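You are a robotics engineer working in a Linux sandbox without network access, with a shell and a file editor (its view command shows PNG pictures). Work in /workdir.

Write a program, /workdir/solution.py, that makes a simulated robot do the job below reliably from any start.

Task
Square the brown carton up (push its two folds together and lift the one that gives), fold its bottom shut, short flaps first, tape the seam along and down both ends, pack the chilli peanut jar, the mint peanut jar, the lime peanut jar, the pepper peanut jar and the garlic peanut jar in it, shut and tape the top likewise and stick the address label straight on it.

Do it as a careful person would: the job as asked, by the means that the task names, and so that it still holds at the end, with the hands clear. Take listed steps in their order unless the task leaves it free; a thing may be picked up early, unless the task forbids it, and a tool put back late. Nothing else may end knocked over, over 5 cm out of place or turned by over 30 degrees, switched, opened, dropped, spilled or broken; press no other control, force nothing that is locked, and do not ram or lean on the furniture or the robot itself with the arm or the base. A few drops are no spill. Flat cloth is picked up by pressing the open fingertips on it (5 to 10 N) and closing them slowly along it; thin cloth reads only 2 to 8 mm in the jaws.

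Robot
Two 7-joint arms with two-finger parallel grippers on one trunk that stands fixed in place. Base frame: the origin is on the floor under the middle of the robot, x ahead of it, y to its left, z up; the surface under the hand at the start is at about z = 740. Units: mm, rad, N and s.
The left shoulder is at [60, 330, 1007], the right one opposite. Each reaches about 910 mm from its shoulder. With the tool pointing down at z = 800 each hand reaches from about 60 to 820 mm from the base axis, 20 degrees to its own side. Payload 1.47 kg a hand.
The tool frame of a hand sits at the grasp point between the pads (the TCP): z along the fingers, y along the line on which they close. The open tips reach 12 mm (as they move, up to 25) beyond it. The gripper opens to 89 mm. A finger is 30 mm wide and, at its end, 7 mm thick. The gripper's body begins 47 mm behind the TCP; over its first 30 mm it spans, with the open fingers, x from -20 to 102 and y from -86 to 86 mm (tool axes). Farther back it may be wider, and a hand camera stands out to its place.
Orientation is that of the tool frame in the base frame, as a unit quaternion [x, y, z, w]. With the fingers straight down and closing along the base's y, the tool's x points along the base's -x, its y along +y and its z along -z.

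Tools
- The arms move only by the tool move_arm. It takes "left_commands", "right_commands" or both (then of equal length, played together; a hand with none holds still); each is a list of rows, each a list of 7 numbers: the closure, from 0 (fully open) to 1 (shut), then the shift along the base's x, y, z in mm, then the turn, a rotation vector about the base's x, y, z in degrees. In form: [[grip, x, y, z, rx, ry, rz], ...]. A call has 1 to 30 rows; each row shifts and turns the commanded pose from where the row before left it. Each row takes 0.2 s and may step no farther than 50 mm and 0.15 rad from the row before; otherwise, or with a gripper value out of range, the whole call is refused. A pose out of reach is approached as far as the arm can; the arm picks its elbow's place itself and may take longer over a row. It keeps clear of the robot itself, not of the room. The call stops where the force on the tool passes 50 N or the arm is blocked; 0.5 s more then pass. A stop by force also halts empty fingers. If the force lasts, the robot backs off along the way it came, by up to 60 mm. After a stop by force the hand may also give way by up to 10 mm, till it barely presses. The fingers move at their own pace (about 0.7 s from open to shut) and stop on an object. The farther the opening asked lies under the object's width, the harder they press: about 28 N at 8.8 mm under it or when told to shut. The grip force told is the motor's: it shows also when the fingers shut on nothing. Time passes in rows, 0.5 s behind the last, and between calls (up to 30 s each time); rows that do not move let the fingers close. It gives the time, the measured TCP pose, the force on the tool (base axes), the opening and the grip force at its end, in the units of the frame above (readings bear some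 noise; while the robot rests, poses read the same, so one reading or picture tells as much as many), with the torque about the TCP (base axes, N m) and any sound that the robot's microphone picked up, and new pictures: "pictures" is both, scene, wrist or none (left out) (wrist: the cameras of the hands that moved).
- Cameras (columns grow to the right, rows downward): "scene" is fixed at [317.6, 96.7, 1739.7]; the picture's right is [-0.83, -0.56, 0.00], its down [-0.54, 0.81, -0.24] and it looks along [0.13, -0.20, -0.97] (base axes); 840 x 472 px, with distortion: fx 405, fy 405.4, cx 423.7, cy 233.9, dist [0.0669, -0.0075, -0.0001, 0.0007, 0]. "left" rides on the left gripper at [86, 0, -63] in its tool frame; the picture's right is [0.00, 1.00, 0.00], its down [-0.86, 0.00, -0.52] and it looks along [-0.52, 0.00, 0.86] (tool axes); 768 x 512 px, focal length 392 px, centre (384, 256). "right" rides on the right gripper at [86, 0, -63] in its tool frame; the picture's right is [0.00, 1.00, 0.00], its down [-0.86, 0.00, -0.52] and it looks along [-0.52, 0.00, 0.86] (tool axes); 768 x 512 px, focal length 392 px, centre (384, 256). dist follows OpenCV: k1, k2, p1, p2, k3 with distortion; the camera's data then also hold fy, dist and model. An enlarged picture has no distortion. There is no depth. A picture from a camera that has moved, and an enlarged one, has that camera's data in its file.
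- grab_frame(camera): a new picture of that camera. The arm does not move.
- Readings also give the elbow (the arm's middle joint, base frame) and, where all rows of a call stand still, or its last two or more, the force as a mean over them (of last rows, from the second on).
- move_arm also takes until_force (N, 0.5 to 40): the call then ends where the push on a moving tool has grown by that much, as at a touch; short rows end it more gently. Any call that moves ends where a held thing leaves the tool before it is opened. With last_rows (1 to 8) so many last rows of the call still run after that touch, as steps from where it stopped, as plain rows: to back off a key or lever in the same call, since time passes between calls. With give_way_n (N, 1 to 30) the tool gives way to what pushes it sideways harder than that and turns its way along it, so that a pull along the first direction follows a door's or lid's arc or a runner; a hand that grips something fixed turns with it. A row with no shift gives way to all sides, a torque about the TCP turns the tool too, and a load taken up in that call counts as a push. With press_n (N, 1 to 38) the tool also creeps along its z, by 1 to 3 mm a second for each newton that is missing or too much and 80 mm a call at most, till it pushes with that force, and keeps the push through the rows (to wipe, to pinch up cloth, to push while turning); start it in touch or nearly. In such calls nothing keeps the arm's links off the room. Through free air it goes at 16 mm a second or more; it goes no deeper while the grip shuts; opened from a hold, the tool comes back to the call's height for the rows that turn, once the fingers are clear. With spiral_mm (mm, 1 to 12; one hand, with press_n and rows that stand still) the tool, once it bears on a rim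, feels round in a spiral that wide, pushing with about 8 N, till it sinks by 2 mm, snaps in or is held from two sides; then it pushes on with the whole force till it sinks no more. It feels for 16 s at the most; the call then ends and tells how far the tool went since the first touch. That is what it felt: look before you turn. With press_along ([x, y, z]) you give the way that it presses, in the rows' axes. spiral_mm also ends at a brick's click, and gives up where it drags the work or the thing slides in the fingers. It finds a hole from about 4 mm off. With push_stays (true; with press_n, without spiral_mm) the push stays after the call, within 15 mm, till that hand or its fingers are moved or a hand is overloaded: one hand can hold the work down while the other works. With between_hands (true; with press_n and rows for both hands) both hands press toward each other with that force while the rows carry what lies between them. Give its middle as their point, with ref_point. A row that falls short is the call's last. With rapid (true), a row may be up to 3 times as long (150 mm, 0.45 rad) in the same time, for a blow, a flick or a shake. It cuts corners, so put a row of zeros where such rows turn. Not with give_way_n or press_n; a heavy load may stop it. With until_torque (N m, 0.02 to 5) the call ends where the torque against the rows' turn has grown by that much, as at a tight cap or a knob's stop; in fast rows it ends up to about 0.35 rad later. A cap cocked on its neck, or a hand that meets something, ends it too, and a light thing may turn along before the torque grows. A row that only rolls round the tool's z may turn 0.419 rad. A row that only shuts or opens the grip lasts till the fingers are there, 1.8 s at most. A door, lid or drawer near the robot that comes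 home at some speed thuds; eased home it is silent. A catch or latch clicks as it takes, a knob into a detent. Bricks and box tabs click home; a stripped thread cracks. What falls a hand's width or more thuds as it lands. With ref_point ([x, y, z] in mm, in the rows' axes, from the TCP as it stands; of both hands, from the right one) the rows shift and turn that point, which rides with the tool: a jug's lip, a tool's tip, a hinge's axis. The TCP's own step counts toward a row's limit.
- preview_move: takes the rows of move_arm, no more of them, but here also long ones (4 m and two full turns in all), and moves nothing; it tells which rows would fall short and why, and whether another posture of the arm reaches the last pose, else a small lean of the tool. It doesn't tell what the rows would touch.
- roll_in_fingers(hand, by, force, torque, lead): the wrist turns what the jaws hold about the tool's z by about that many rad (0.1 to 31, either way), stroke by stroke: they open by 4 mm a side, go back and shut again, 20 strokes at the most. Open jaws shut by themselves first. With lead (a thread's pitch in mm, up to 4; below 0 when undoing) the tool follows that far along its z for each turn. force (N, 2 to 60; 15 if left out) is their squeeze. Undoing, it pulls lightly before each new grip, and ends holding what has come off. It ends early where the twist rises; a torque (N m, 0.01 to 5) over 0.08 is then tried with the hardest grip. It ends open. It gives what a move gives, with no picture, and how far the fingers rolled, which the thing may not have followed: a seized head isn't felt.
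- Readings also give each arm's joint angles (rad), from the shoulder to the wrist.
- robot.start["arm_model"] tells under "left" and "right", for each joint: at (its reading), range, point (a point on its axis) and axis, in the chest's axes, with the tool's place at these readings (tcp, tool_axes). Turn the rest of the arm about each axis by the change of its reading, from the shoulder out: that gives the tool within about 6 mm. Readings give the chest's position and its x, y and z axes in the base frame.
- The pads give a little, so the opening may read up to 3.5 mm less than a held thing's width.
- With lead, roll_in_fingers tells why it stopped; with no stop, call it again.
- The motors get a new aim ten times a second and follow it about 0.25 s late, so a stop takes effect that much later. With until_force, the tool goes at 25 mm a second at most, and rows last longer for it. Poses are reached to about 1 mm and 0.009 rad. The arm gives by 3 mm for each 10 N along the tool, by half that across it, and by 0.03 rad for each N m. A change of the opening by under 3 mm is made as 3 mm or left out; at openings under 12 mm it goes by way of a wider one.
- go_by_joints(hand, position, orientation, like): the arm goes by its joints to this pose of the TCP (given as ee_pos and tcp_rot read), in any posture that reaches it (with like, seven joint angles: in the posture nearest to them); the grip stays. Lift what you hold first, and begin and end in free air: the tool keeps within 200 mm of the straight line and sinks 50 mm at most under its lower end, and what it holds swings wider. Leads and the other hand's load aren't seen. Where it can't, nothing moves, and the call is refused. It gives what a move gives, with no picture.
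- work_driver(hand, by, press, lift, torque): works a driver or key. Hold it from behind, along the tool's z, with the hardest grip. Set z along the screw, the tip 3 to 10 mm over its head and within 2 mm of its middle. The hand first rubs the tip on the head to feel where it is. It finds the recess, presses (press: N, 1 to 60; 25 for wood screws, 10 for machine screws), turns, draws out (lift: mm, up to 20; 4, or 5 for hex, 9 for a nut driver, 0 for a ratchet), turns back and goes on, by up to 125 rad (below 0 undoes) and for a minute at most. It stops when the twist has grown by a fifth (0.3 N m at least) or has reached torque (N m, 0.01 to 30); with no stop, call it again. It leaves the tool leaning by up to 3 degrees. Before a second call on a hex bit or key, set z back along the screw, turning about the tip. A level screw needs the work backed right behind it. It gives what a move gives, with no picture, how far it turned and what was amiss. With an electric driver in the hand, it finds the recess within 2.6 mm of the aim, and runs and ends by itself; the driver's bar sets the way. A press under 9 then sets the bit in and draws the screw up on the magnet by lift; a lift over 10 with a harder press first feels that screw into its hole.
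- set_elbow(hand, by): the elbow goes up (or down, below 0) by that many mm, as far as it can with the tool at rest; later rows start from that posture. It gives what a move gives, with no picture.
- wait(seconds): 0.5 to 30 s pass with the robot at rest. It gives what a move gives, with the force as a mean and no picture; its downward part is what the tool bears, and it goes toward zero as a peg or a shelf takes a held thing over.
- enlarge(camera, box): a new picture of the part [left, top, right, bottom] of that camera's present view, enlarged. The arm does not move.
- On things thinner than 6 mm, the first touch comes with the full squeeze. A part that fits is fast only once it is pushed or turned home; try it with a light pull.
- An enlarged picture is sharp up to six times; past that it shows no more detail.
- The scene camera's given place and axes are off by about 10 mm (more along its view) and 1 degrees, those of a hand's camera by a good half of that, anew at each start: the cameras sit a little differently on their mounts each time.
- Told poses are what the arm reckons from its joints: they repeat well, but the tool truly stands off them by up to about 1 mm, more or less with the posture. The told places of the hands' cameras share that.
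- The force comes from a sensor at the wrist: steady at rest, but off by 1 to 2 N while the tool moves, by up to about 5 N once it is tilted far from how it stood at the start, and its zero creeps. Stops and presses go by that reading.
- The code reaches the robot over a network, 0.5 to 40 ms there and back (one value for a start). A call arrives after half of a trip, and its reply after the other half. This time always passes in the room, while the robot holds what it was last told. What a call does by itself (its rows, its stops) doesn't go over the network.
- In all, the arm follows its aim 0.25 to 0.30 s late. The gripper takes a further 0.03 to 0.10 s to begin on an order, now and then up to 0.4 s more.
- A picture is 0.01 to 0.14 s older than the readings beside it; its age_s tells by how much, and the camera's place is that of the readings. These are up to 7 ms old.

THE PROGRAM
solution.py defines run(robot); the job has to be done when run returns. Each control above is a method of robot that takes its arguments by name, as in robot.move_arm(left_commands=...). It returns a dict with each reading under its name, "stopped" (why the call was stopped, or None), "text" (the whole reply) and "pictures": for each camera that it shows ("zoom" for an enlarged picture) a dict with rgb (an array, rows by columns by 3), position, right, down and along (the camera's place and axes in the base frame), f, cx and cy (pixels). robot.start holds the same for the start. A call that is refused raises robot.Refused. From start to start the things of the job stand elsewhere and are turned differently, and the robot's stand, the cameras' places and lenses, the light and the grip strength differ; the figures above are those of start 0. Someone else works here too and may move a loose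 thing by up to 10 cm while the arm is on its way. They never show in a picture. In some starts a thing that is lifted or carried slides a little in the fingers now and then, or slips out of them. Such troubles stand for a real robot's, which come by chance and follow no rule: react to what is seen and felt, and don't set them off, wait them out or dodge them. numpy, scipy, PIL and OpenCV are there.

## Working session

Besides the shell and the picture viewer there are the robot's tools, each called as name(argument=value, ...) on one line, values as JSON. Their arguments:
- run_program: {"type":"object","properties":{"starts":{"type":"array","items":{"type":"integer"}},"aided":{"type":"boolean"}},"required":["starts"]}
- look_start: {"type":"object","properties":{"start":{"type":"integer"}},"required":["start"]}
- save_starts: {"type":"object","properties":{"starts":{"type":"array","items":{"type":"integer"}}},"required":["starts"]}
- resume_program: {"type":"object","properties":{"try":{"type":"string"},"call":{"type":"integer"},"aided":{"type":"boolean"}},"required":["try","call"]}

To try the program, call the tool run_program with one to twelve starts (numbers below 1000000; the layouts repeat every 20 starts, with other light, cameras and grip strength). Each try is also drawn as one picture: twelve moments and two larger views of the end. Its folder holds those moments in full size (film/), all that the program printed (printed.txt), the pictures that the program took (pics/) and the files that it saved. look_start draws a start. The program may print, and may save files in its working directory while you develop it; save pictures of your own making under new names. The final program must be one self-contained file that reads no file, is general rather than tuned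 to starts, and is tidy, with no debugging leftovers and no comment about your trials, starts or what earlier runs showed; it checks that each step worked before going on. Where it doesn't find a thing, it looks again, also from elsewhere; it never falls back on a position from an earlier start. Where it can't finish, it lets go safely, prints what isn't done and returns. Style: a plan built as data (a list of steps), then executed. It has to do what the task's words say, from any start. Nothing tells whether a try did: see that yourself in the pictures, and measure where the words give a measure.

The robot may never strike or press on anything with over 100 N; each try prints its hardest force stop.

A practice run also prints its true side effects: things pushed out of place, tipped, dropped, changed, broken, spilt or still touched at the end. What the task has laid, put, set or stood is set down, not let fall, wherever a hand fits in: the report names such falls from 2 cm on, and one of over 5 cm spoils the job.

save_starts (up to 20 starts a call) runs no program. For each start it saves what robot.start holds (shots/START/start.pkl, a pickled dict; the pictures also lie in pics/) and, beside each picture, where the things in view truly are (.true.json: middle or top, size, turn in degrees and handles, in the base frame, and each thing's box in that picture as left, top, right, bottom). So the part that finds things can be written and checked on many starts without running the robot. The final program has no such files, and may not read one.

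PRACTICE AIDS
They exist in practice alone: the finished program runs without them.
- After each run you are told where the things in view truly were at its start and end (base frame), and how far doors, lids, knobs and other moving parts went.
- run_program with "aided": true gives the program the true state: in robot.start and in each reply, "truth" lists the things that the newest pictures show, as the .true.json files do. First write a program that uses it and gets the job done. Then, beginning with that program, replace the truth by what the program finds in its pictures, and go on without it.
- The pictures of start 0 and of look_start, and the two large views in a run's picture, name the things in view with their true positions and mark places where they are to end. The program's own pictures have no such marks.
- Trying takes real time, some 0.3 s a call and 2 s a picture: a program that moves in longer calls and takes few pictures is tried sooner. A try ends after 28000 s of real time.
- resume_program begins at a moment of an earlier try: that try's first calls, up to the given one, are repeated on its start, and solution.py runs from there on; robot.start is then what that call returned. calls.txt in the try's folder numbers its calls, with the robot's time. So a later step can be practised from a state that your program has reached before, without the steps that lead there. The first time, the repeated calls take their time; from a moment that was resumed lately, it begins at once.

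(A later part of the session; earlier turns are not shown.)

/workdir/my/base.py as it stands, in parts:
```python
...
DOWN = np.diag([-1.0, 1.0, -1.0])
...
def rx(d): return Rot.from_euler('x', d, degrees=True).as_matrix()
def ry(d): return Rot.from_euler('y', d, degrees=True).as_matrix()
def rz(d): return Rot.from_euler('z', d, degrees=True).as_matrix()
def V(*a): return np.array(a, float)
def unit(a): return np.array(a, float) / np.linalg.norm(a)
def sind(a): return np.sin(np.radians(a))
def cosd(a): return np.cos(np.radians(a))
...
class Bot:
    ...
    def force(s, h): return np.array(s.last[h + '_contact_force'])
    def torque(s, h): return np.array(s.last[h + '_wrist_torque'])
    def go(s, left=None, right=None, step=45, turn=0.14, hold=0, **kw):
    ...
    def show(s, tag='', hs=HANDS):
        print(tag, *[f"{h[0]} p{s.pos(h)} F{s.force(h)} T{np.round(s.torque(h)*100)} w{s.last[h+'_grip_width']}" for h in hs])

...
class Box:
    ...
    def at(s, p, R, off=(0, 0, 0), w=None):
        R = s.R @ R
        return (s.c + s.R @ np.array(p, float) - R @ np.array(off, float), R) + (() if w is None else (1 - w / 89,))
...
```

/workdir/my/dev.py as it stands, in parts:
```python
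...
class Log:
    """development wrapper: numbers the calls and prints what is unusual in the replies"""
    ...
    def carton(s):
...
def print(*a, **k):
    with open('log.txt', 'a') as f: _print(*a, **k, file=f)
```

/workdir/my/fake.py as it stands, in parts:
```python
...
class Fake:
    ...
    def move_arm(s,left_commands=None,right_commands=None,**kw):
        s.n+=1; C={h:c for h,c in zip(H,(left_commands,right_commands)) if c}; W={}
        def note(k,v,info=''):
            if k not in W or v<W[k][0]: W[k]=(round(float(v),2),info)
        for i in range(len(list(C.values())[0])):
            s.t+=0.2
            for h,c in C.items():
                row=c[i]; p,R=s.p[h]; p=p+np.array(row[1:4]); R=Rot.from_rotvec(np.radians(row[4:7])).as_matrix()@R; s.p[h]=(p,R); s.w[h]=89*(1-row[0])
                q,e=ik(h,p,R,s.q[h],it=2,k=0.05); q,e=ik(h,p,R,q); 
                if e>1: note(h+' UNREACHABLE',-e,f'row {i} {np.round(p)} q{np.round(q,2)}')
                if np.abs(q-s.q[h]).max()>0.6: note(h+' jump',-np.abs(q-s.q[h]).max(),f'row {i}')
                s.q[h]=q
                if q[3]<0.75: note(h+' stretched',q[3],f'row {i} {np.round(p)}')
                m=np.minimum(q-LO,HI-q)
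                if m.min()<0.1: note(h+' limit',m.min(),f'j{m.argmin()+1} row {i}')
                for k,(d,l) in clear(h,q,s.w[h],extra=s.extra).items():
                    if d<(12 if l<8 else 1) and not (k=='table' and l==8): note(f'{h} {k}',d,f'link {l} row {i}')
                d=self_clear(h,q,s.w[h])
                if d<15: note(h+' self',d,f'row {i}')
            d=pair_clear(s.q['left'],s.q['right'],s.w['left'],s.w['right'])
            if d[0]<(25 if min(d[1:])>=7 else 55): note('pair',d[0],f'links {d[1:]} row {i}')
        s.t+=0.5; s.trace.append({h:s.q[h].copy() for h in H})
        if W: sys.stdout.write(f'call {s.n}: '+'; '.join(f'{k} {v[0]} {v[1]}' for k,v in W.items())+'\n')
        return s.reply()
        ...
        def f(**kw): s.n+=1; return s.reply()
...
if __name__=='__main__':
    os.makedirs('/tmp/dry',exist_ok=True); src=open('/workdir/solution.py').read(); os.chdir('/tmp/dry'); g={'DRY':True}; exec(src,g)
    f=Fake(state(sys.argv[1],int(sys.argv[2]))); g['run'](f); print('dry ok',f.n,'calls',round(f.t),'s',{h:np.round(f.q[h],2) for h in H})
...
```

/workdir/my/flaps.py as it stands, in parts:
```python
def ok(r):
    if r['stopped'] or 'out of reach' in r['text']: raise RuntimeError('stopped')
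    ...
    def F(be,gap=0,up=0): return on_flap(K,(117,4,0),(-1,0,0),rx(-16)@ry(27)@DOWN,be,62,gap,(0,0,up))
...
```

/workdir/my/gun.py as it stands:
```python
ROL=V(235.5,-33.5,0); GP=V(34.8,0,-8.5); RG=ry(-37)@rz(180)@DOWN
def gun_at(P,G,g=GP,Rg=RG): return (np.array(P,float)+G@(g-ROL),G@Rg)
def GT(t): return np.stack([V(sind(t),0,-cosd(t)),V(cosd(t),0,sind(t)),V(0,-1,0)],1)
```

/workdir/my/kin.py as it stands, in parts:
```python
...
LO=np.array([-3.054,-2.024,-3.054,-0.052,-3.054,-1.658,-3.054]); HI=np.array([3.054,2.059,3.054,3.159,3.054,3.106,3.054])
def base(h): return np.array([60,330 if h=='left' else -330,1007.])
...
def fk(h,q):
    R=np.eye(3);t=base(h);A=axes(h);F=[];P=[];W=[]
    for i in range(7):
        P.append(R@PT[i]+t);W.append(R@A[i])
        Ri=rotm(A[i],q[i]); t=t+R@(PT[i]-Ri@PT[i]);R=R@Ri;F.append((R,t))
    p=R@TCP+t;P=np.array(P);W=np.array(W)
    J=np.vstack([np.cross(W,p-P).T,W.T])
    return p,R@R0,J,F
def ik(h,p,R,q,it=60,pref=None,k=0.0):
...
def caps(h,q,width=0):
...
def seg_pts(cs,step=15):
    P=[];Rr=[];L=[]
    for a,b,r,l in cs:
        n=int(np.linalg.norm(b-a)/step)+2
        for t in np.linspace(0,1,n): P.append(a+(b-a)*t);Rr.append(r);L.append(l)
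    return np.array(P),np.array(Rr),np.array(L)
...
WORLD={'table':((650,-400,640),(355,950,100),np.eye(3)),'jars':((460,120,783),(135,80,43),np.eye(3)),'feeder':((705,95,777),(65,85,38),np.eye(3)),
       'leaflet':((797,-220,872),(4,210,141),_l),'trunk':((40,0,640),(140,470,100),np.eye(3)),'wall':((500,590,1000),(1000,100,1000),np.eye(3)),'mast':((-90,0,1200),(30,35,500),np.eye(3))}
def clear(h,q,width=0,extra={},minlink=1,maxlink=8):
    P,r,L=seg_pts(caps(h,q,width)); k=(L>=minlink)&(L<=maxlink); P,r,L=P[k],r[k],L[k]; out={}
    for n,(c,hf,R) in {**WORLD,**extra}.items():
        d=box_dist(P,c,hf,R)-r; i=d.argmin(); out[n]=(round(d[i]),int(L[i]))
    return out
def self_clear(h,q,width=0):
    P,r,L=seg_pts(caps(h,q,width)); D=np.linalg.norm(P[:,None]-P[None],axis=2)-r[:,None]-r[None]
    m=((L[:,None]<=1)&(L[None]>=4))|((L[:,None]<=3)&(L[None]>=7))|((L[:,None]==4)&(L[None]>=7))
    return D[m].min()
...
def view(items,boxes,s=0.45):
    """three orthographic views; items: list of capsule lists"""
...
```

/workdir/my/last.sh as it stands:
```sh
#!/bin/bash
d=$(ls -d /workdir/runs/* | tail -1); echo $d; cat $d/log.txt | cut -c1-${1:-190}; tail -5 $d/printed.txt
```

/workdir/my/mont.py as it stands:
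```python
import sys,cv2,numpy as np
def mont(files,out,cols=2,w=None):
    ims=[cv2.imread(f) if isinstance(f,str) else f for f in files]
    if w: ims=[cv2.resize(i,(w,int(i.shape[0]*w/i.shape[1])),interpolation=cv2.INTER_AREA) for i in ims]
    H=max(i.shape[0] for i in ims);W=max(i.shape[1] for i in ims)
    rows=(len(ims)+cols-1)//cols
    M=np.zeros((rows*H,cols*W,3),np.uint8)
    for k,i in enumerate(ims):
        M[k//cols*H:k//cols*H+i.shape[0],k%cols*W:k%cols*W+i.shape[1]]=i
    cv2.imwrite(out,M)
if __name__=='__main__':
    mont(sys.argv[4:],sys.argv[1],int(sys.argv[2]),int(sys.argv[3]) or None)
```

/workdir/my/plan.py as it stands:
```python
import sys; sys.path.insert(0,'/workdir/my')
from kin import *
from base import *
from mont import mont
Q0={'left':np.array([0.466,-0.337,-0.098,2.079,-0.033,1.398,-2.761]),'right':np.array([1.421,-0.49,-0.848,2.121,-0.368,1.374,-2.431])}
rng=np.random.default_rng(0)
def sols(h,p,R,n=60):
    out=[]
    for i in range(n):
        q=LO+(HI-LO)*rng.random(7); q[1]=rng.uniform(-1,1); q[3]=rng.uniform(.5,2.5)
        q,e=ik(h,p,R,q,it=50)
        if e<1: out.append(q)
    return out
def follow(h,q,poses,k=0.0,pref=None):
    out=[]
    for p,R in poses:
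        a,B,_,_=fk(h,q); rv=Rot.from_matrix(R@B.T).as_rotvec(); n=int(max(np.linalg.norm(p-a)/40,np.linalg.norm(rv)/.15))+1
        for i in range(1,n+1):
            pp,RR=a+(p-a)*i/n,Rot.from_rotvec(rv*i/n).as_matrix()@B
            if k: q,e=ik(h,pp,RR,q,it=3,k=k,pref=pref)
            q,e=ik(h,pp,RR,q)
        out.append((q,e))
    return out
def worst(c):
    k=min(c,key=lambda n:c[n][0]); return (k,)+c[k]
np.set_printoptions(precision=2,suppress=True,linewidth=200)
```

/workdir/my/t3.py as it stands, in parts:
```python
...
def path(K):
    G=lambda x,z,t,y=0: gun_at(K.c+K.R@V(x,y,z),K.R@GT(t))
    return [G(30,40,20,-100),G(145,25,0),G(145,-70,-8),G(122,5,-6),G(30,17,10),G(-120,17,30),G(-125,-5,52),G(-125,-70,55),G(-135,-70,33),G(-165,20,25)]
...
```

```bash
cd /workdir; cat > my/t4.py <<'EOF'
import sys,json,glob; sys.path.insert(0,'/workdir/my')
from plan import *
def null(h,q):
    J=fk(h,q)[2].copy(); J[:3]/=300; n=np.linalg.svd(J)[2][-1]; return n*np.sign(n[2])
for run in ('036','032','023'):
    S=[json.loads(l) for l in open(f'/workdir/runs/{run}_start15/states.jsonl')]; S=[s for s in S if 'left_elbow' in s]
    for h in ('left','right'):
      for a,b in zip(S,S[1:]):
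        qa=np.array(a[h+'_joint angles']); qb=np.array(b[h+'_joint angles'])
        if np.abs(qa-qb).max()<0.25: continue
        p,R=fk(h,qb)[:2]
        q=follow(h,qa,[(p,R)])[0][0]; q2=follow(h,qa,[(p,R)],k=0.05)[0][0]; n=null(h,qb)
        print(run,h[0],b['n'],qb,'minnorm off %.2f'%((qb-q)@n),'mid off %.2f'%((qb-q2)@n),'to mid %.2f'%(((LO+HI)/2-qb)@n),'dt %.1f'%(b['time']-a['time']))
EOF
python3 my/t4.py
```

```text
036 l 4 [ 0.4  -0.33  0.37  2.68  1.96  0.48 -0.39] minnorm off 0.01 mid off -0.02 to mid 0.11 dt 1.6
036 l 5 [ 0.43 -0.73  0.24  2.7   1.26  0.61  0.36] minnorm off -0.02 mid off 0.01 to mid -0.16 dt 1.4
036 l 7 [ 0.46  0.58 -0.01  1.15  0.55  1.48 -2.29] minnorm off 0.11 mid off -0.66 to mid 0.97 dt 6.2
036 l 18 [ 0.72 -0.28  0.28  2.25  0.12  0.82 -1.67] minnorm off 0.13 mid off -0.10 to mid -0.06 dt 3.4
036 l 33 [ 0.78  0.46  0.31  1.47 -0.14  1.24 -1.49] minnorm off 0.00 mid off -0.15 to mid 0.41 dt 2.0
036 r 4 [-0.18  0.52 -0.05  1.58  0.62  1.82 -0.73] minnorm off 0.01 mid off -0.25 to mid 0.41 dt 1.6
036 r 5 [-0.25  0.53 -0.04  1.23  0.66  2.14 -0.56] minnorm off 0.01 mid off -0.17 to mid 0.42 dt 1.4
036 r 7 [-0.   -0.74  0.28  2.47  0.19  1.39  1.2 ] minnorm off -0.24 mid off -0.15 to mid 0.12 dt 6.2
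036 r 25 [-0.11  0.11  0.09  1.74  0.36  1.54  0.96] minnorm off -0.02 mid off 0.06 to mid -0.15 dt 2.6
036 r 34 [-0.13  0.16  0.07  1.59  0.35  1.64  0.95] minnorm off -0.01 mid off 0.06 to mid -0.14 dt 2.0
032 r 9 [-0.4   0.66 -0.3   1.27  1.44  2.53  0.6 ] minnorm off 0.04 mid off -0.65 to mid 1.11 dt 5.2
032 r 11 [ 0.14  1.01 -0.15  1.02  1.71  1.8   1.49] minnorm off -0.04 mid off -0.83 to mid 1.47 dt 5.4
023 l 2 [ 0.61  0.57  0.13  1.84 -0.3   0.9   0.93] minnorm off 0.01 mid off 0.04 to mid -0.17 dt 3.0
023 l 18 [ 0.53  0.22  0.18  1.64 -0.07  1.31  0.73] minnorm off -0.00 mid off -0.02 to mid 0.10 dt 1.5
023 l 29 [ 0.53  0.28  0.16  2.25  2.38  0.58 -1.95] minnorm off -0.40 mid off -0.24 to mid -0.16 dt 3.3
023 l 38 [ 0.55  0.13  0.21  2.21  2.23  0.43 -1.7 ] minnorm off -0.01 mid off 0.02 to mid 0.04 dt 2.0
023 l 40 [ 0.47  0.17  0.2   2.13  1.49  0.6  -0.65] minnorm off -0.01 mid off -0.10 to mid 0.28 dt 2.2
023 l 42 [ 0.39  0.32  0.14  1.94  1.22  0.99 -0.07] minnorm off 0.00 mid off -0.16 to mid 0.41 dt 2.2
023 l 44 [0.31 0.54 0.13 1.7  1.18 1.35 0.34] minnorm off 0.01 mid off -0.20 to mid 0.52 dt 2.3
023 l 51 [ 0.08  0.31 -0.01  1.71  1.05  1.74  0.39] minnorm off -0.04 mid off -0.24 to mid 0.35 dt 2.4
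023 r 2 [ 0.1   0.25 -0.28  2.42 -0.54  0.49  1.88] minnorm off 0.06 mid off -0.05 to mid -0.25 dt 3.0
023 r 12 [-0.05  0.2   0.05  2.44  0.28  0.51  1.32] minnorm off -0.00 mid off 0.06 to mid -0.26 dt 1.5
023 r 13 [-0.19  0.24  0.11  2.4   0.57  0.61  1.  ] minnorm off -0.00 mid off 0.07 to mid -0.27 dt 1.6
023 r 16 [-0.17 -0.18  0.23  2.18  0.65  1.19  1.37] minnorm off -0.00 mid off 0.18 to mid -0.27 dt 3.0
023 r 30 [-0.36 -0.06 -0.07  1.97  0.5   1.49  1.04] minnorm off -0.02 mid off 0.12 to mid -0.21 dt 2.2
023 r 32 [-0.21  0.17 -0.31  2.45  1.28  1.27 -1.82] minnorm off -0.09 mid off -0.02 to mid 0.27 dt 4.6
023 r 40 [-0.16  0.03 -0.25  2.27  0.94  1.38 -0.96] minnorm off -0.00 mid off -0.01 to mid 0.10 dt 2.2
023 r 42 [-0.15  0.26 -0.24  1.97  0.8   1.66 -0.48] minnorm off 0.00 mid off -0.10 to mid 0.33 dt 2.2
023 r 44 [-0.18  0.54 -0.23  1.67  0.78  1.98 -0.06] minnorm off 0.01 mid off -0.19 to mid 0.53 dt 2.3
023 r 51 [-0.33  0.58 -0.21  1.3   0.8   2.29  0.1 ] minnorm off 0.02 mid off -0.25 to mid 0.53 dt 2.4
```

```bash
cd /workdir; sed -i 's/q,e=ik(h,p,R,s.q\[h\],it=2,k=0.05); q,e=ik(h,p,R,q); /q,e=ik(h,p,R,s.q[h])/' my/fake.py
cat > my/seq.py <<'EOF'
import sys; sys.path.insert(0,'/workdir/my')
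from plan import *
exec(open('/workdir/my/gun.py').read())
def null(h,q,ref=None):
    J=fk(h,q)[2].copy(); J[:3]/=300; n=np.linalg.svd(J)[2][-1]; return n*np.sign(n[2] if ref is None else n@ref)
def manifold(h,q,n=5,step=0.3):
    p,R=fk(h,q)[:2]; out=[q]
    for sg in (1,-1):
        a=q; ref=sg*null(h,q)
        for i in range(n):
            ref=null(h,a,ref); a,e=ik(h,p,R,a+step*ref)
            if e>1: break
            out.append(a)
    return out
def dense(poses,step=40,turn=0.2):
    """poses: list of dict hand->(p,R,w); returns the same, finer"""
    out=[poses[0]]
    for a,b in zip(poses,poses[1:]):
        n=1
        for h in a: n=max(n,int(np.linalg.norm(a[h][0]-b[h][0])/step)+1,int(Rot.from_matrix(b[h][1]@a[h][1].T).magnitude()/turn)+1)
        for i in range(1,n+1):
            out.append({h:(a[h][0]+(b[h][0]-a[h][0])*i/n,Rot.from_rotvec(Rot.from_matrix(b[h][1]@a[h][1].T).as_rotvec()*i/n).as_matrix()@a[h][1],a[h][2]+(b[h][2]-a[h][2])*i/n) for h in a})
    return out
def seed(h,p,R):
    best=None
    for j7 in (-2.4,-0.8,0.8,2.4):
      for j5 in (0,1.2,-1.2):
        q,e=ik(h,p,R,[0.3 if h=='left' else 0,0,0,2,j5,1.2,j7],it=8,k=0.1,pref=np.array([0.3 if h=='left' else 0,0,0,2,0,1.2,0])); q,e=ik(h,p,R,q)
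        c=e*10+abs(q[2])+0.3*abs(q[4])+0.1*abs(q[6])+(q[5]<0)*3+(abs(q[6])>2.9)*2
        if best is None or c<best[0]: best=(c,q)
    return best[1]
def track(h,q,D,extra={}):
    Q=[];E=0
    for d in D:
        q,e=ik(h,d[h][0],d[h][1],q); Q.append(q); E=max(E,e)
        if e>3: return None
    Q=np.array(Q); m=np.minimum(Q-LO,HI-Q); m[:,3]=np.minimum(m[:,3],Q[:,3]-0.6)
    w=min((worst(clear(h,q,d[h][2],maxlink=7,extra=extra)) for q,d in zip(Q,D)),key=lambda t:t[1]); sc=min(self_clear(h,q,d[h][2]) for q,d in zip(Q,D))
    return dict(Q=Q,lim=m.min(),j=m.min(0).argmin()+1,world=w,self=sc,score=min(m.min()*200,w[1]*1.5,sc-20))
def guncaps(p,R):
    G=R@RG.T; f=lambda *a: p+G@(V(*a)-GP)
    return [(f(-50,0,0),f(70,0,0),14,9),(f(110,27,0),f(150,27,0),32,9),(f(130,7,0),f(130,47,0),32,9),(f(150,0,0),f(230,-28,0),22,9)]
def pairc(ql,qr,d,gun):
    P,r,L=seg_pts(caps('left',ql,d['left'][2]),25); Q,s,M=seg_pts(caps('right',qr,d['right'][2])+(guncaps(*d['right'][:2]) if gun else []),25)
    D=np.linalg.norm(P[:,None]-Q[None],axis=2)-r[:,None]-s[None]-35*(np.minimum(L[:,None],M[None])<7); i=np.unravel_index(D.argmin(),D.shape)
    return round(D.min()),int(L[i[0]]),int(M[i[1]])
def evaluate(poses,gun=False,extra={},top=3,v=True):
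    D=dense(poses); T={}
    for h in D[0]:
        c=[track(h,q,D,extra) for q in manifold(h,seed(h,*D[0][h][:2]))]; T[h]=sorted([t for t in c if t],key=lambda t:-t['score'])[:top]
        if not T[h]: print(h,'unreachable'); return None
    best=None
    if len(T)==1: h=list(T)[0]; best=(T[h][0]['score'],{h:T[h][0]},None)
    else:
      for a in T['left']:
        for b in T['right']:
            pc=min(pairc(x,y,d,gun)+(i,) for i,(x,y,d) in enumerate(zip(a['Q'],b['Q'],D))); s=min(a['score'],b['score'],pc[0]*1.5)
            if best is None or s>best[0]: best=(s,{'left':a,'right':b},pc)
    if v: print(f'score {best[0]:.0f}',*[f"| {h[0]} lim {t['lim']:.2f} j{t['j']} self {t['self']:.0f} {t['world']} q0 {np.round(t['Q'][0],1)}" for h,t in best[1].items()],'| pair',best[2],len(D),flush=True)
    return best,D
def draw(res,idx,boxes=[],gun=False,s=0.3):
    best,D=res; ims=[]
    for i in idx:
        it=[caps(h,t['Q'][i],D[i][h][2]) for h,t in best[1].items()]+([guncaps(*D[i]['right'][:2])] if gun else [])
        ims.append(view(it,list(WORLD.values())[:5]+[WORLD['mast']]+boxes,s))
    cv2.imwrite('/workdir/my/a.png',np.vstack(ims))
EOF
cat > my/t5.py <<'EOF'
from seq import *
def tape(c,yaw,h1,h2):
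    K=Box(c,yaw)
    G=lambda x,z,t,y=0: gun_at(K.c+K.R@V(x,y,z),K.R@GT(t))+(22,)
    def Lh(u,v,az,lean,spin,w=0): return K.at((u,v,5),rz(az)@ry(lean)@rz(spin)@DOWN,(0,0,24))+(w,)
    A=Lh(*h1); B=Lh(*h2)
    P=[(A,G(150,-70,-15)),(A,G(122,5,-10)),(A,G(40,17,10)),(B,G(40,17,10)),(B,G(-120,17,25)),(B,G(-125,-5,52)),(B,G(-125,-70,55)),(B,G(-135,-70,33)),(B,G(-165,20,25))]
    return evaluate([dict(left=a,right=b) for a,b in P],gun=True)
if __name__=='__main__':
  for yaw in (-50,-65,-80):
    for c in ((480,-200),(530,-200),(500,-250)):
      for z in (933.5,838):
        print(yaw,c,z,end=' '); r=tape(c+(z,),yaw,(-70,0,180,20,-90),(-20,65,90,35,0))
EOF
cd my; time python3 t5.py
```

```text
-50 (480, -200) 933.5 score -12 | l lim 0.25 j4 self 86 ('wall', 110, 1) q0 [ 0.2  0.3  0.7  1.9 -0.3  0.7 -1.3] | r lim 0.23 j7 self 40 ('mast', 50, 3) q0 [-0.1  0.1 -0.3  1.9  1.1  1.1  1.6] | pair (-8, 7, 9, 15) 28
-50 (480, -200) 838 score -19 | l lim 0.44 j4 self 87 ('wall', 98, 2) q0 [-0.   0.6  1.   2.  -0.9  0.6 -0.9] | r lim 0.01 j7 self 1 ('mast', 45, 3) q0 [ 0.3  0.3 -0.7  2.   1.4  1.1  1.4] | pair (-8, 7, 9, 15) 28
-50 (530, -200) 933.5 left unreachable
-50 (530, -200) 838 left unreachable
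-50 (500, -250) 933.5 left unreachable
-50 (500, -250) 838 left unreachable
-65 (480, -200) 933.5 left unreachable
-65 (480, -200) 838 left unreachable
-65 (530, -200) 933.5 left unreachable
-65 (530, -200) 838 left unreachable
-65 (500, -250) 933.5 left unreachable
-65 (500, -250) 838 left unreachable
-80 (480, -200) 933.5 left unreachable
-80 (480, -200) 838 left unreachable
-80 (530, -200) 933.5 left unreachable
-80 (530, -200) 838 left unreachable
-80 (500, -250) 933.5 left unreachable
-80 (500, -250) 838 left unreachable
real	0m13.250s
user	0m12.685s
sys	0m0.449s
```

```bash
cd /workdir; cat > my/t6.py <<'EOF'
from seq import *
import itertools
def scan(c,yaw):
    K=Box(c,yaw)
    G=lambda x,z,t,y=0: gun_at(K.c+K.R@V(x,y,z),K.R@GT(t))+(22,)
    D=dense([dict(right=p) for p in [G(150,-70,-12),G(122,5,-8),G(40,17,10),G(-120,17,25),G(-125,-5,52),G(-125,-70,55),G(-135,-70,33),G(-165,20,25)]])
    T=sorted([t for t in (track('right',q,D) for q in manifold('right',seed('right',*D[0]['right'][:2]),step=0.2,n=7)) if t],key=lambda t:-t['score'])
    if not T: print(c,yaw,'none'); return
    t=T[0]; print(c,yaw,f"r lim {t['lim']:.2f} j{t['j']} self {t['self']:.0f} {t['world']}",np.round(t['Q'][0],1))
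    i0=min(range(len(D)),key=lambda i:np.linalg.norm(D[i]['right'][0]-G(40,17,10)[0]))
    def cloud(idx):
        a=[seg_pts(caps('right',t['Q'][i],22)+guncaps(*D[i]['right'][:2]),30) for i in idx]; return [np.concatenate(x) for x in zip(*a)]
    for name,(Q,s,M),us,vs in (('hold1',cloud(range(0,i0+1,2)),(-70,),(0,)),('hold2',cloud(range(i0,len(D),2)),(-60,0,60),(65,))):
      out=[]
      for u,v,az,lean,spin in itertools.product(us,vs,(90,120,150,180) if name=='hold2' else (135,180),(10,25,40),(0,90,180,-90)):
        if name=='hold1' and (az,spin%180) not in ((135,0),(180,90)): continue
        p,R=K.at((u,v,5),rz(az)@ry(lean)@rz(spin)@DOWN,(0,0,24))
        if np.linalg.norm(p-247*R[:,2]-base('left'))>680: continue
        q=seed('left',p,R)
        if ik('left',p,R,q)[1]>1: continue
        P,r,L=seg_pts(caps('left',q,0),25); d=(np.linalg.norm(P[:,None]-Q[None],axis=2)-r[:,None]-s[None]-35*(np.minimum(L[:,None],M[None])<7)); i=np.unravel_index(d.argmin(),d.shape)
        lim=np.minimum(q-LO,HI-q).min()
        out.append((round(min(d.min(),lim*200)),(u,v,az,lean,spin),(int(L[i[0]]),int(M[i[1]])),round(q[3],1)))
      print('    ',name,*sorted(out,reverse=True)[:3],flush=True)
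for yaw in (-50,-65,-80):
    for c in ((470,-140),(520,-140),(470,-200),(520,-200)):
        for z in (933.5,838): scan(c+(z,),yaw)
for c,yaw in (((430,-140),30),((430,-180),30)):
    for z in (933.5,838): scan(c+(z,),yaw)
EOF
cd my; time python3 t6.py 2>&1 | sed 's/np.float64//g'
```

```text
(470, -140, 933.5) -50 r lim 0.09 j7 self 76 ('mast', 9, 3) [ 0.  -0.  -0.2  2.1  1.1  0.9  1.7]
     hold1 (107, (-70, 0, 180, 40, 90), (8, 9), (2.5)) (107, (-70, 0, 180, 40, -90), (8, 9), (2.5)) (101, (-70, 0, 135, 40, 180), (8, 9), (2.2))
     hold2 (38, (-60, 65, 90, 40, 90), (8, 9), (1.4)) (38, (-60, 65, 90, 40, -90), (8, 9), (1.4)) (34, (-60, 65, 90, 40, 180), (8, 9), (1.4))
(470, -140, 838) -50 r lim 0.05 j7 self 26 ('mast', 4, 3) [ 0.1  0.1 -0.2  2.2  1.3  0.8  1.4]
     hold1 (107, (-70, 0, 180, 40, 90), (8, 9), (2.5)) (107, (-70, 0, 180, 40, -90), (8, 9), (2.5)) (101, (-70, 0, 135, 40, 180), (8, 9), (2.2))
     hold2 (38, (-60, 65, 90, 40, 90), (8, 9), (1.5)) (38, (-60, 65, 90, 40, -90), (8, 9), (1.5)) (37, (0, 65, 90, 40, 90), (8, 9), (1.2))
(520, -140, 933.5) -50 r lim 0.01 j7 self 88 ('mast', 1, 3) [ 0.7  0.2 -1.   1.9  1.3  1.   1.7]
     hold1 (107, (-70, 0, 180, 40, 90), (8, 9), (2.3)) (107, (-70, 0, 180, 40, -90), (8, 9), (2.3)) (101, (-70, 0, 135, 40, 180), (8, 9), (2.0))
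     hold2 (38, (-60, 65, 90, 40, 90), (8, 9), (1.1)) (36, (-60, 65, 90, 40, -90), (3, 9), (1.1)) (34, (-60, 65, 90, 40, 180), (8, 9), (1.1))
(520, -140, 838) -50 r lim 0.01 j7 self 50 ('mast', -14, 3) [ 0.7  0.4 -1.   2.   1.5  1.1  1.4]
     hold1 (107, (-70, 0, 180, 40, 90), (8, 9), (2.4)) (107, (-70, 0, 180, 40, -90), (8, 9), (2.4)) (101, (-70, 0, 135, 40, 180), (8, 9), (2.0))
     hold2 (38, (-60, 65, 90, 40, 90), (8, 9), (1.2)) (38, (-60, 65, 90, 40, -90), (8, 9), (1.2)) (34, (-60, 65, 90, 40, 180), (8, 9), (1.2))
(470, -200, 933.5) -50 r lim 0.17 j7 self 42 ('mast', 58, 3) [ 0.   0.  -0.4  2.   1.1  1.   1.6]
     hold1 (107, (-70, 0, 180, 40, 90), (8, 9), (2.3)) (107, (-70, 0, 180, 40, -90), (8, 9), (2.3)) (101, (-70, 0, 135, 40, 180), (8, 9), (2.0))
     hold2 (38, (-60, 65, 90, 40, 90), (8, 9), (1.2)) (38, (-60, 65, 90, 40, -90), (8, 9), (1.2)) (34, (-60, 65, 90, 40, 180), (8, 9), (1.2))
(470, -200, 838) -50 r lim 0.01 j7 self -2 ('mast', 52, 3) [ 0.6  0.3 -1.1  2.1  1.4  1.1  1.3]
     hold1 (107, (-70, 0, 180, 40, 90), (8, 9), (2.3)) (107, (-70, 0, 180, 40, -90), (8, 9), (2.3)) (101, (-70, 0, 135, 40, 180), (8, 9), (2.1))
     hold2 (38, (-60, 65, 90, 40, 90), (8, 9), (1.3)) (38, (-60, 65, 90, 40, -90), (8, 9), (1.3)) (34, (60, 65, 120, 40, 180), (8, 9), (1.2))
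(520, -200, 933.5) -50 r lim 0.17 j7 self 54 ('mast', 38, 3) [-0.   0.2 -0.3  1.8  1.1  1.   1.6]
     hold1 (107, (-70, 0, 180, 40, 90), (8, 9), (2.2)) (107, (-70, 0, 180, 40, -90), (8, 9), (2.2)) (101, (-70, 0, 135, 40, 180), (8, 9), (1.9))
     hold2 (33, (0, 65, 120, 40, 90), (8, 9), (1.2)) (33, (-60, 65, 120, 40, 90), (8, 9), (1.5)) (32, (0, 65, 120, 40, 180), (8, 9), (1.2))
(520, -200, 838) -50 r lim 0.49 j4 self 19 ('mast', 0, 3) [-0.8  0.3  0.6  1.9  1.1  0.8  1.5]
     hold1 (107, (-70, 0, 180, 40, 90), (8, 9), (2.2)) (107, (-70, 0, 180, 40, -90), (8, 9), (2.2)) (101, (-70, 0, 135, 40, 180), (8, 9), (1.9))
     hold2 (33, (0, 65, 120, 40, 90), (8, 9), (1.3)) (33, (-60, 65, 120, 40, 90), (8, 9), (1.6)) (32, (0, 65, 120, 40, 180), (8, 9), (1.3))
(470, -140, 933.5) -65 r lim 0.00 j7 self 88 ('mast', -60, 3) [-0.1 -0.3 -0.1  2.3  1.2  0.6  1.8]
     hold1 (107, (-70, 0, 180, 40, 90), (8, 9), (2.3)) (101, (-70, 0, 135, 40, 180), (8, 9), (2.0)) (100, (-70, 0, 180, 25, 90), (5, 8), (2.2))
     hold2 (6, (-60, 65, 120, 40, 90), (3, 9), (1.5)) (6, (-60, 65, 120, 40, 0), (7, 9), (1.5)) (5, (0, 65, 120, 25, -90), (7, 9), (1.3))
(470, -140, 838) -65 r lim 0.03 j7 self 56 ('mast', -58, 3) [-0.8 -0.1  0.6  2.4  1.5  0.7  1.4]
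     hold1 (107, (-70, 0, 180, 40, 90), (8, 9), (2.3)) (101, (-70, 0, 135, 40, 180), (8, 9), (2.0)) (100, (-70, 0, 180, 25, 90), (5, 8), (2.3))
     hold2 (8, (-60, 65, 120, 40, 90), (3, 9), (1.6)) (6, (-60, 65, 120, 40, 0), (7, 9), (1.6)) (5, (-60, 65, 120, 40, 180), (3, 9), (1.6))
(520, -140, 933.5) -65 r lim 0.00 j7 self 88 ('mast', -63, 3) [-0.2 -0.1  0.1  2.2  1.2  0.6  1.8]
     hold1 (107, (-70, 0, 180, 40, 90), (8, 9), (2.2)) (101, (-70, 0, 135, 40, 180), (8, 9), (1.8)) (100, (-70, 0, 180, 25, 90), (5, 8), (2.0))
     hold2 (4, (-60, 65, 120, 40, 0), (3, 9), (1.3)) (-2, (-60, 65, 120, 40, 90), (3, 9), (1.3)) (-4, (-60, 65, 120, 40, -90), (3, 9), (1.3))
(520, -140, 838) -65 r lim 0.06 j7 self 78 ('mast', -72, 3) [-1.1  0.1  0.9  2.2  1.4  0.5  1.4]
     hold1 (107, (-70, 0, 180, 40, 90), (8, 9), (2.2)) (101, (-70, 0, 135, 40, 180), (8, 9), (1.9)) (100, (-70, 0, 180, 25, 90), (5, 8), (2.1))
     hold2 (6, (-60, 65, 120, 40, 0), (7, 9), (1.4)) (-2, (-60, 65, 120, 40, 90), (3, 9), (1.4)) (-2, (-60, 65, 120, 40, -90), (3, 9), (1.4))
(470, -200, 933.5) -65 r lim 0.00 j7 self 88 ('mast', -32, 3) [ 0.6 -0.4 -0.9  2.3  0.9  0.6  1.9]
     hold1 (107, (-70, 0, 180, 40, 90), (8, 9), (2.2)) (107, (-70, 0, 180, 40, -90), (8, 9), (2.2)) (101, (-70, 0, 135, 40, 180), (8, 9), (1.9))
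     hold2 (25, (-60, 65, 120, 40, 180), (3, 9), (1.4)) (21, (-60, 65, 120, 40, 90), (3, 9), (1.4)) (19, (-60, 65, 120, 40, -90), (3, 9), (1.4))
(470, -200, 838) -65 r lim 0.03 j7 self 46 ('mast', -33, 3) [-0.2 -0.  -0.2  2.4  1.4  0.7  1.4]
     hold1 (107, (-70, 0, 180, 40, 90), (8, 9), (2.1)) (101, (-70, 0, 135, 40, 180), (8, 9), (1.9)) (100, (-70, 0, 180, 25, 90), (5, 8), (2.1))
     hold2 (22, (-60, 65, 120, 40, 90), (3, 9), (1.5)) (20, (-60, 65, 120, 40, 180), (3, 9), (1.5)) (10, (-60, 65, 120, 40, -90), (3, 9), (1.5))
(520, -200, 933.5) -65 r lim 0.01 j7 self 88 ('mast', -41, 3) [-0.3 -0.  -0.   2.1  1.2  0.8  1.7]
     hold1 (107, (-70, 0, 180, 40, 90), (8, 9), (2.1)) (101, (-70, 0, 135, 40, 180), (8, 9), (1.7)) (100, (-70, 0, 180, 40, -90), (8, 9), (2.1))
     hold2 (-24, (0, 65, 150, 40, -90), (7, 9), (1.4)) (-24, (-60, 65, 150, 40, 180), (5, 8), (1.6)) (-24, (-60, 65, 150, 40, 90), (5, 8), (1.6))
(520, -200, 838) -65 r lim 0.02 j7 self 66 ('mast', -49, 3) [-0.2  0.1 -0.1  2.2  1.4  0.7  1.4]
     hold1 (107, (-70, 0, 180, 40, 90), (8, 9), (2.0)) (101, (-70, 0, 135, 40, 180), (8, 9), (1.7)) (100, (-70, 0, 180, 25, 90), (5, 8), (2.0))
     hold2 (8, (-60, 65, 120, 40, 180), (3, 9), (1.2)) (8, (-60, 65, 120, 40, 90), (3, 9), (1.2)) (6, (-60, 65, 120, 40, 0), (7, 9), (1.2))
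(470, -140, 933.5) -80 r lim 0.01 j7 self 88 ('mast', -62, 3) [ 0.3 -0.6 -0.4  2.6  0.8  0.2  2.3]
     hold1 (107, (-70, 0, 180, 40, 90), (8, 9), (2.2)) (101, (-70, 0, 135, 40, 180), (8, 9), (1.7)) (100, (-70, 0, 180, 25, 90), (5, 8), (2.1))
     hold2 (-30, (-60, 65, 150, 40, 0), (4, 9), (1.7)) (-32, (0, 65, 150, 40, -90), (3, 9), (1.5)) (-36, (-60, 65, 150, 40, 90), (4, 9), (1.7))
(470, -140, 838) -80 r lim 0.20 j4 self 73 ('jars', 46, 7) [ 0.9 -0.5 -0.9  2.6  1.8 -0.   1.1]
     hold1 (107, (-70, 0, 180, 40, 90), (8, 9), (2.2)) (101, (-70, 0, 135, 40, 180), (8, 9), (1.8)) (100, (-70, 0, 180, 25, 90), (5, 8), (2.2))
     hold2 (-27, (-60, 65, 150, 40, 0), (4, 9), (1.7)) (-39, (-60, 65, 150, 40, 90), (2, 5), (1.7)) (-41, (-60, 65, 150, 25, 0), (3, 7), (1.7))
(520, -140, 933.5) -80 r lim 0.00 j7 self 88 ('mast', -44, 3) [-0.1 -0.3  0.   2.4  1.2  0.4  1.9]
     hold1 (107, (-70, 0, 180, 40, 90), (8, 9), (2.1)) (101, (-70, 0, 135, 40, 180), (8, 9), (1.5)) (100, (-70, 0, 180, 25, 90), (5, 8), (1.9))
     hold2 (-36, (-60, 65, 150, 40, 0), (3, 7), (1.4)) (-41, (-60, 65, 150, 40, 90), (3, 7), (1.4)) (-42, (-60, 65, 150, 25, -90), (7, 9), (1.4))
(520, -140, 838) -80 none
(470, -200, 933.5) -80 r lim 0.06 j2 self 89 ('mast', -63, 3) [-1.2 -0.6  0.7  2.5  1.5  1.   1.7]
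     hold1 (107, (-70, 0, 180, 40, 90), (8, 9), (2.1)) (101, (-70, 0, 135, 40, 180), (8, 9), (1.6)) (100, (-70, 0, 180, 25, 90), (5, 8), (1.9))
     hold2 (-25, (-60, 65, 150, 40, 90), (5, 8), (1.5)) (-27, (-60, 65, 150, 40, 180), (4, 9), (1.5)) (-34, (-60, 65, 150, 40, 0), (4, 9), (1.5))
(470, -200, 838) -80 r lim 0.00 j2 self 61 ('mast', -65, 3) [-0.4 -0.3  0.1  2.6  1.6  0.5  1.4]
     hold1 (107, (-70, 0, 180, 40, 90), (8, 9), (2.1)) (107, (-70, 0, 180, 40, -90), (8, 9), (2.2)) (101, (-70, 0, 135, 40, 180), (8, 9), (1.7))
     hold2 (-24, (-60, 65, 150, 40, 90), (5, 8), (1.6)) (-25, (-60, 65, 150, 40, 180), (4, 9), (1.6)) (-25, (-60, 65, 150, 40, 0), (4, 9), (1.6))
(520, -200, 933.5) -80 r lim 0.00 j7 self 88 ('mast', -47, 3) [-0.2 -0.3 -0.1  2.4  1.2  0.5  1.9]
     hold1 (107, (-70, 0, 180, 40, 90), (8, 9), (1.9)) (101, (-70, 0, 135, 40, 180), (8, 9), (1.3)) (100, (-70, 0, 180, 25, 90), (5, 8), (1.8))
     hold2 (-38, (-60, 65, 150, 40, -90), (3, 7), (1.3)) (-39, (-60, 65, 150, 40, 180), (3, 7), (1.3)) (-39, (-60, 65, 150, 40, 90), (3, 7), (1.3))
(520, -200, 838) -80 r lim 0.00 j7 self 86 ('mast', -51, 3) [-0.3 -0.1  0.   2.4  1.6  0.5  1.4]
     hold1 (107, (-70, 0, 180, 40, 90), (8, 9), (2.0)) (104, (-70, 0, 180, 40, -90), (8, 9), (2.1)) (101, (-70, 0, 135, 40, 180), (8, 9), (1.4))
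     hold2 (-24, (-60, 65, 150, 40, 0), (5, 8), (1.4)) (-28, (-60, 65, 150, 40, 90), (4, 9), (1.4)) (-31, (-60, 65, 150, 40, 180), (4, 9), (1.4))
(430, -140, 933.5) 30 none
(430, -140, 838) 30 r lim 0.06 j4 self 28 ('leaflet', 98, 5) [0.1 1.1 0.2 0.7 0.7 1.8 1.4]
     hold1 (31, (-70, 0, 135, 25, 180), (5, 2), (2.0)) (31, (-70, 0, 135, 25, 0), (5, 2), (2.0)) (26, (-70, 0, 135, 40, 180), (5, 1), (2.1))
     hold2 (38, (60, 65, 90, 40, 90), (8, 9), (2.3)) (38, (60, 65, 90, 40, -90), (8, 9), (2.3)) (38, (-60, 65, 90, 40, 90), (8, 9), (2.6))
(430, -180, 933.5) 30 none
(430, -180, 838) 30 r lim 0.12 j4 self 43 ('leaflet', 98, 5) [ 0.4  1.1 -0.7  0.7  1.4  2.1  1.3]
     hold1 (-15, (-70, 0, 135, 40, 180), (5, 2), (1.9)) (-15, (-70, 0, 135, 40, 0), (5, 2), (1.9)) (-44, (-70, 0, 135, 25, 180), (5, 2), (1.8))
     hold2 (38, (60, 65, 90, 40, 90), (8, 9), (2.2)) (38, (-60, 65, 90, 40, 90), (8, 9), (2.2)) (38, (-60, 65, 90, 40, -90), (8, 9), (2.5))
real	3m46.933s
user	3m37.970s
sys	0m3.916s
```

```bash
cd /workdir; tail -8 runs/035_start15/calls.txt; cat my/flaps.py my/gun.py - <<'EOF' | my/mk.sh 035_start15 111
def run(robot):
    robot=Log(robot)
    b = Bot(robot)
    b.grip={'left':0.505,'right':1}
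    b.cmd['left']=(b.cmd['left'][0]+V(0,0,-5),b.cmd['left'][1])
    def look(c='scene'): robot.grab_frame(camera=c); robot.carton()
    K=Box((457,-100,933.5),14)
    def G(x,z,t,y=0): return gun_at(K.c+K.R@V(x,y,z),K.R@GT(t))
    def GF(x,z,t,fu,fz):
        X=GT(t); l=X@(ROL-GP); l[1]=0; n=unit(np.cross(l,V(0,1,0))); F=V(fu,0,fz); d=1.5*(F@n)*n+0.55*F
        return G(x-d[0],z-d[2],t)
    f0=V(0.6,0.7,-3.0)
    def sh(tag): print(tag,'F',K.R.T@(b.force('right')-f0),'T',np.round(100*K.R.T@(b.torque('right'))),'w',b.last['right_grip_width'],'left',b.force('left'))
    try:
        ok(b.go(right=[GF(130.6,-10,0,5,0),GF(130.6,5,3,5,0)],left=[(None,None)],step=4,turn=0.03)); sh('up')
        for a in (22,45,67,90):
            f=np.interp(a,[0,45,90],[5,5.5,8])
            ok(b.go(right=[GF(118.6+12*cosd(a),5+12*sind(a),3+a/9,f*cosd(a),f*sind(a))],step=4,turn=0.03)); sh(a)
        for x in (100,70,40):
            ok(b.go(right=[GF(x,17,13,0,8)],step=6)); sh(x)
        look(); look('right')
        p=b.cmd['left'][0]
        ok(b.go(left=[(p+V(0,0,12),None)],step=4,hold=2)); sh('left up'); look()
        Rl=rx(-30)@DOWN
        ok(b.go(left=[(p+V(0,0,25),None),K.at((-20,65,35),Rl,(0,0,24.5),0),K.at((-20,65,0),Rl,(0,-6.5,24.5),0)],step=10,hold=2)); sh('left aside'); look()
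        for x,t in ((0,15),(-50,20),(-100,25),(-118,30)):
            ok(b.go(right=[GF(x,17,t,0,7)],step=8,turn=0.04)); sh(x)
        look(); look('right'); look('left')
    except RuntimeError: b.show('STOP'); look()
EOF
```

```text
106 166.0 s move_arm
107 166.9 s move_arm
108 168.3 s move_arm
109 169.5 s move_arm
110 170.9 s move_arm
111 172.5 s move_arm
112 172.5 s grab_frame
113 172.5 s enlarge
call 7: pair 32.0 links (5, 8) row 4
call 8: pair 8.0 links (5, 8) row 5
call 11: pair 8.0 links (5, 8) row 0
call 13: pair 8.0 links (5, 8) row 0
dry ok 21 calls 24 s {'left': array([ 0.6, -0.1,  0.1,  2.4,  0.6,  0.5, -2.6]), 'right': array([ 0.4, -1.2, -0.2,  2.7,  0.8,  1.2,  1.2])}
```

```bash
cd /workdir; python3 - <<'EOF'
s=open('solution.py').read()
s=s.replace("""        ok(b.go(right=[GF(130.6,-10""","""        p,R=b.cmd['left']; e=p+R@V(15,0,23); Q=K.R@ry(-12)@K.R.T
        ok(b.go(left=[(e+Q@(p-e),Q@R)],turn=0.05,hold=1)); sh('lean')
        ok(b.go(right=[GF(130.6,-10""").replace("(100,70,40)","(100,70,45)").replace("GF(x,17,13,0,8)","GF(x,17,11,0,8)")
open('solution.py','w').write(s)
EOF
python3 my/fake.py 035_start15 111
```

```text
call 14: pair 52.0 links (5, 8) row 2
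dry ok 22 calls 26 s {'left': array([ 0.7, -0.1,  0. ,  2.4,  0.6,  0.5, -2.6]), 'right': array([ 0.4, -1.2, -0.2,  2.7,  0.8,  1.2,  1.2])}
```

resume_program(try="035_start15", call=111, aided=true)

```text
start 15: the program ran to its end; ended at 188 s after 13 calls; force stops 0; side effects: carton front bottom is still touched; tape gun is still touched; picture: runs/037_start15/film.png
truly, at the start (base frame, mm): brown carton middle [475.0, -125.0, 742.0], turned -90.0 degrees; chilli peanut jar middle [373.0, 166.0, 788.0], turned -99.0 degrees; brown carton inside top [430.0, -125.0, 838.0], turned -90.0 degrees; mint peanut jar middle [419.0, 74.0, 788.0], turned -90.0 degrees; lime peanut jar middle [465.0, 166.0, 788.0], turned -81.0 degrees; pepper peanut jar middle [511.0, 74.0, 788.0], turned -99.0 degrees; garlic peanut jar middle [557.0, 166.0, 788.0], turned -90.0 degrees; address label middle [669.0, 85.0, 815.0], turned -90.0 degrees; brown carton left bottom flap middle [380.0, -105.0, 749.0], turned to 0.0 degrees (shut 90.0, open 0.0); brown carton front bottom flap middle [376.0, -125.0, 742.0], turned to 0.0 degrees (shut 90.0, open 0.0); brown carton left wall middle [475.0, -105.0, 749.0], turned to 2.0 degrees (shut 90.0, open 0.0); jar board middle [465.0, 120.0, 745.0], turned -90.0 degrees; brown carton back bottom flap middle [376.0, -315.0, 752.0], turned to 0.0 degrees (shut 90.0, open 0.0); brown carton back wall middle [475.0, -315.0, 752.0], turned to 178.0 degrees (shut 90.0, open 0.0); brown carton left top flap middle [570.0, -105.0, 749.0], turned to 0.0 degrees (shut 90.0, open 0.0); brown carton front top flap middle [574.0, -125.0, 742.0], turned to 0.0 degrees (shut 90.0, open 0.0)
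truly, at the end (base frame, mm): brown carton middle [435.0, -1.0, 886.0], turned -166.0 degrees; chilli peanut jar middle [373.0, 166.0, 788.0], turned -99.0 degrees; brown carton inside top [458.0, -95.0, 931.0], turned -166.0 degrees; mint peanut jar middle [419.0, 74.0, 788.0], turned -90.0 degrees; lime peanut jar middle [465.0, 166.0, 788.0], turned -81.0 degrees; pepper peanut jar middle [511.0, 74.0, 788.0], turned -99.0 degrees; garlic peanut jar middle [557.0, 166.0, 788.0], turned -90.0 degrees; address label middle [669.0, 85.0, 815.0], turned -90.0 degrees; brown carton right bottom flap middle [389.0, -114.0, 933.0], turned to 90.0 degrees (shut 90.0, open 0.0); brown carton front bottom flap middle [447.0, -48.0, 937.0], turned to 90.2 degrees (shut 90.0, open 0.0); red tape gun middle [517.0, -82.0, 1098.0], turned 15.0 degrees; brown carton back bottom flap middle [464.0, -144.0, 937.0], turned to 90.2 degrees (shut 90.0, open 0.0); brown carton right wall middle [342.0, -124.0, 886.0], turned to 88.0 degrees (shut 90.0, open 0.0); brown carton left bottom flap middle [522.0, -78.0, 933.0], turned to 90.0 degrees (shut 90.0, open 0.0); brown carton back wall middle [475.0, -191.0, 886.0], turned to 92.0 degrees (shut 90.0, open 0.0); brown carton right top flap middle [342.0, -124.0, 791.0], turned to 0.3 degrees (shut 90.0, open 0.0)
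truly, parts that move: brown carton left bottom flap turns from 90 (shut) to 0 (open) degrees: 0 at the start, 0 to 90 on the way, 90 at the end; brown carton front bottom flap turns from 90 (shut) to 0 (open) degrees: 0 at the start, 0 to 90.3 on the way, 90.2 at the end; brown carton left wall turns from 90 (shut) to 0 (open) degrees: 2 at the start, 2 to 2 on the way, 2 at the end; brown carton back bottom flap turns from 90 (shut) to 0 (open) degrees: 0 at the start, 0 to 90.2 on the way, 90.2 at the end; brown carton back wall turns from 90 (shut) to 0 (open) degrees: 178 at the start, 92 to 178 on the way, 92 at the end; brown carton left top flap turns from 90 (shut) to 0 (open) degrees: 0 at the start, 0 to 0 on the way, 0 at the end; brown carton front top flap turns from 90 (shut) to 0 (open) degrees: 0 at the start, 0 to 0 on the way, 0 at the end; brown carton right bottom flap turns from 90 (shut) to 0 (open) degrees: 89.8 at the start, 89.8 to 90 on the way, 90 at the end
```

```bash
cd /workdir; my/last.sh 250; ls runs/037_start15/pics
```

```text
/workdir/runs/037_start15
lean F [ 5.1 -0.3  0.5] T [-16. -81.   9.] w 22.5 left [-1.   0.  14.4]
up F [ 6.9 -0.6  2.1] T [ -17. -104.   12.] w 22.8 left [-0.9  0.  13.8]
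   [3 move_arm] heard: rip
22 F [ 5.7 -0.5  2. ] T [-14. -83.  13.] w 22.8 left [-0.4  0.7 14.2]
45 F [ 3.9 -0.4  5.5] T [-14. -54.   8.] w 22.5 left [ 1.1  0.3 13.8]
67 F [ 0.8 -0.2  7.7] T [-9. 13. 11.] w 21.9 left [ 1.4  0.4 13.5]
90 F [ 1.  -0.5  8.4] T [-15.  -2.   8.] w 21.9 left [ 0.7  1.  14.2]
   [7 move_arm] heard: rip
100 F [ 0.9 -0.2  8. ] T [-14.   1.   7.] w 21.9 left [ 0.9  0.6 13.9]
   [8 move_arm] heard: rip
70 F [ 1.2 -0.5  8. ] T [-11.   4.  12.] w 21.9 left [ 1.   0.5 13.7]
   [9 move_arm] heard: rip
45 F [ 0.9 -0.6  8.5] T [-15.   1.   7.] w 21.9 left [ 0.9  0.5 14.1]
   carton [436.0, -4.0, 886.0] yaw -166.0 tilt 90 inside [459.0, -98.0, 931.0] yaw -166.0  Bb=90 Fb=90 Lb=90 Rb=90 Rt=0 Bw=92 Rw=88 | gun [518.0, -83.0, 1098.0] yaw 13.0 tilt 90 h [[487.0, -91.0, 1188.0]]
   carton [436.0, -4.0, 886.0] yaw -166.0 tilt 90 inside [459.0, -98.0, 931.0] yaw -166.0  Bb=90 Fb=90 Lb=90 Rb=90 Rt=0 Bw=92 Rw=88 | gun [518.0, -83.0, 1098.0] yaw 13.0 tilt 90 h [[487.0, -91.0, 1188.0]]
   [12 move_arm] stopped in row 5 (left hand): the held thing left the tool; the commanded pose is now the measured one
STOP l p[ 391.  -106.1  964.7] F[ 0.  -0.2  1. ] T[13.  1.  3.] w43.5 r p[ 489.   -80.7 1153.6] F[ 0.7  0.  -0.6] T[-17.  15.   7.] w21.9
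   carton [435.0, -1.0, 886.0] yaw -166.0 tilt 90 inside [458.0, -95.0, 931.0] yaw -166.0  Bb=90 Fb=90 Lb=90 Rb=90 Rt=0 Bw=92 Rw=88 | gun [517.0, -82.0, 1098.0] yaw 15.0 tilt 90 h [[486.0, -90.0, 1188.0]]
155_scene.json
155_scene.png
156_right.json
156_right.png
158_scene.json
158_scene.png
```

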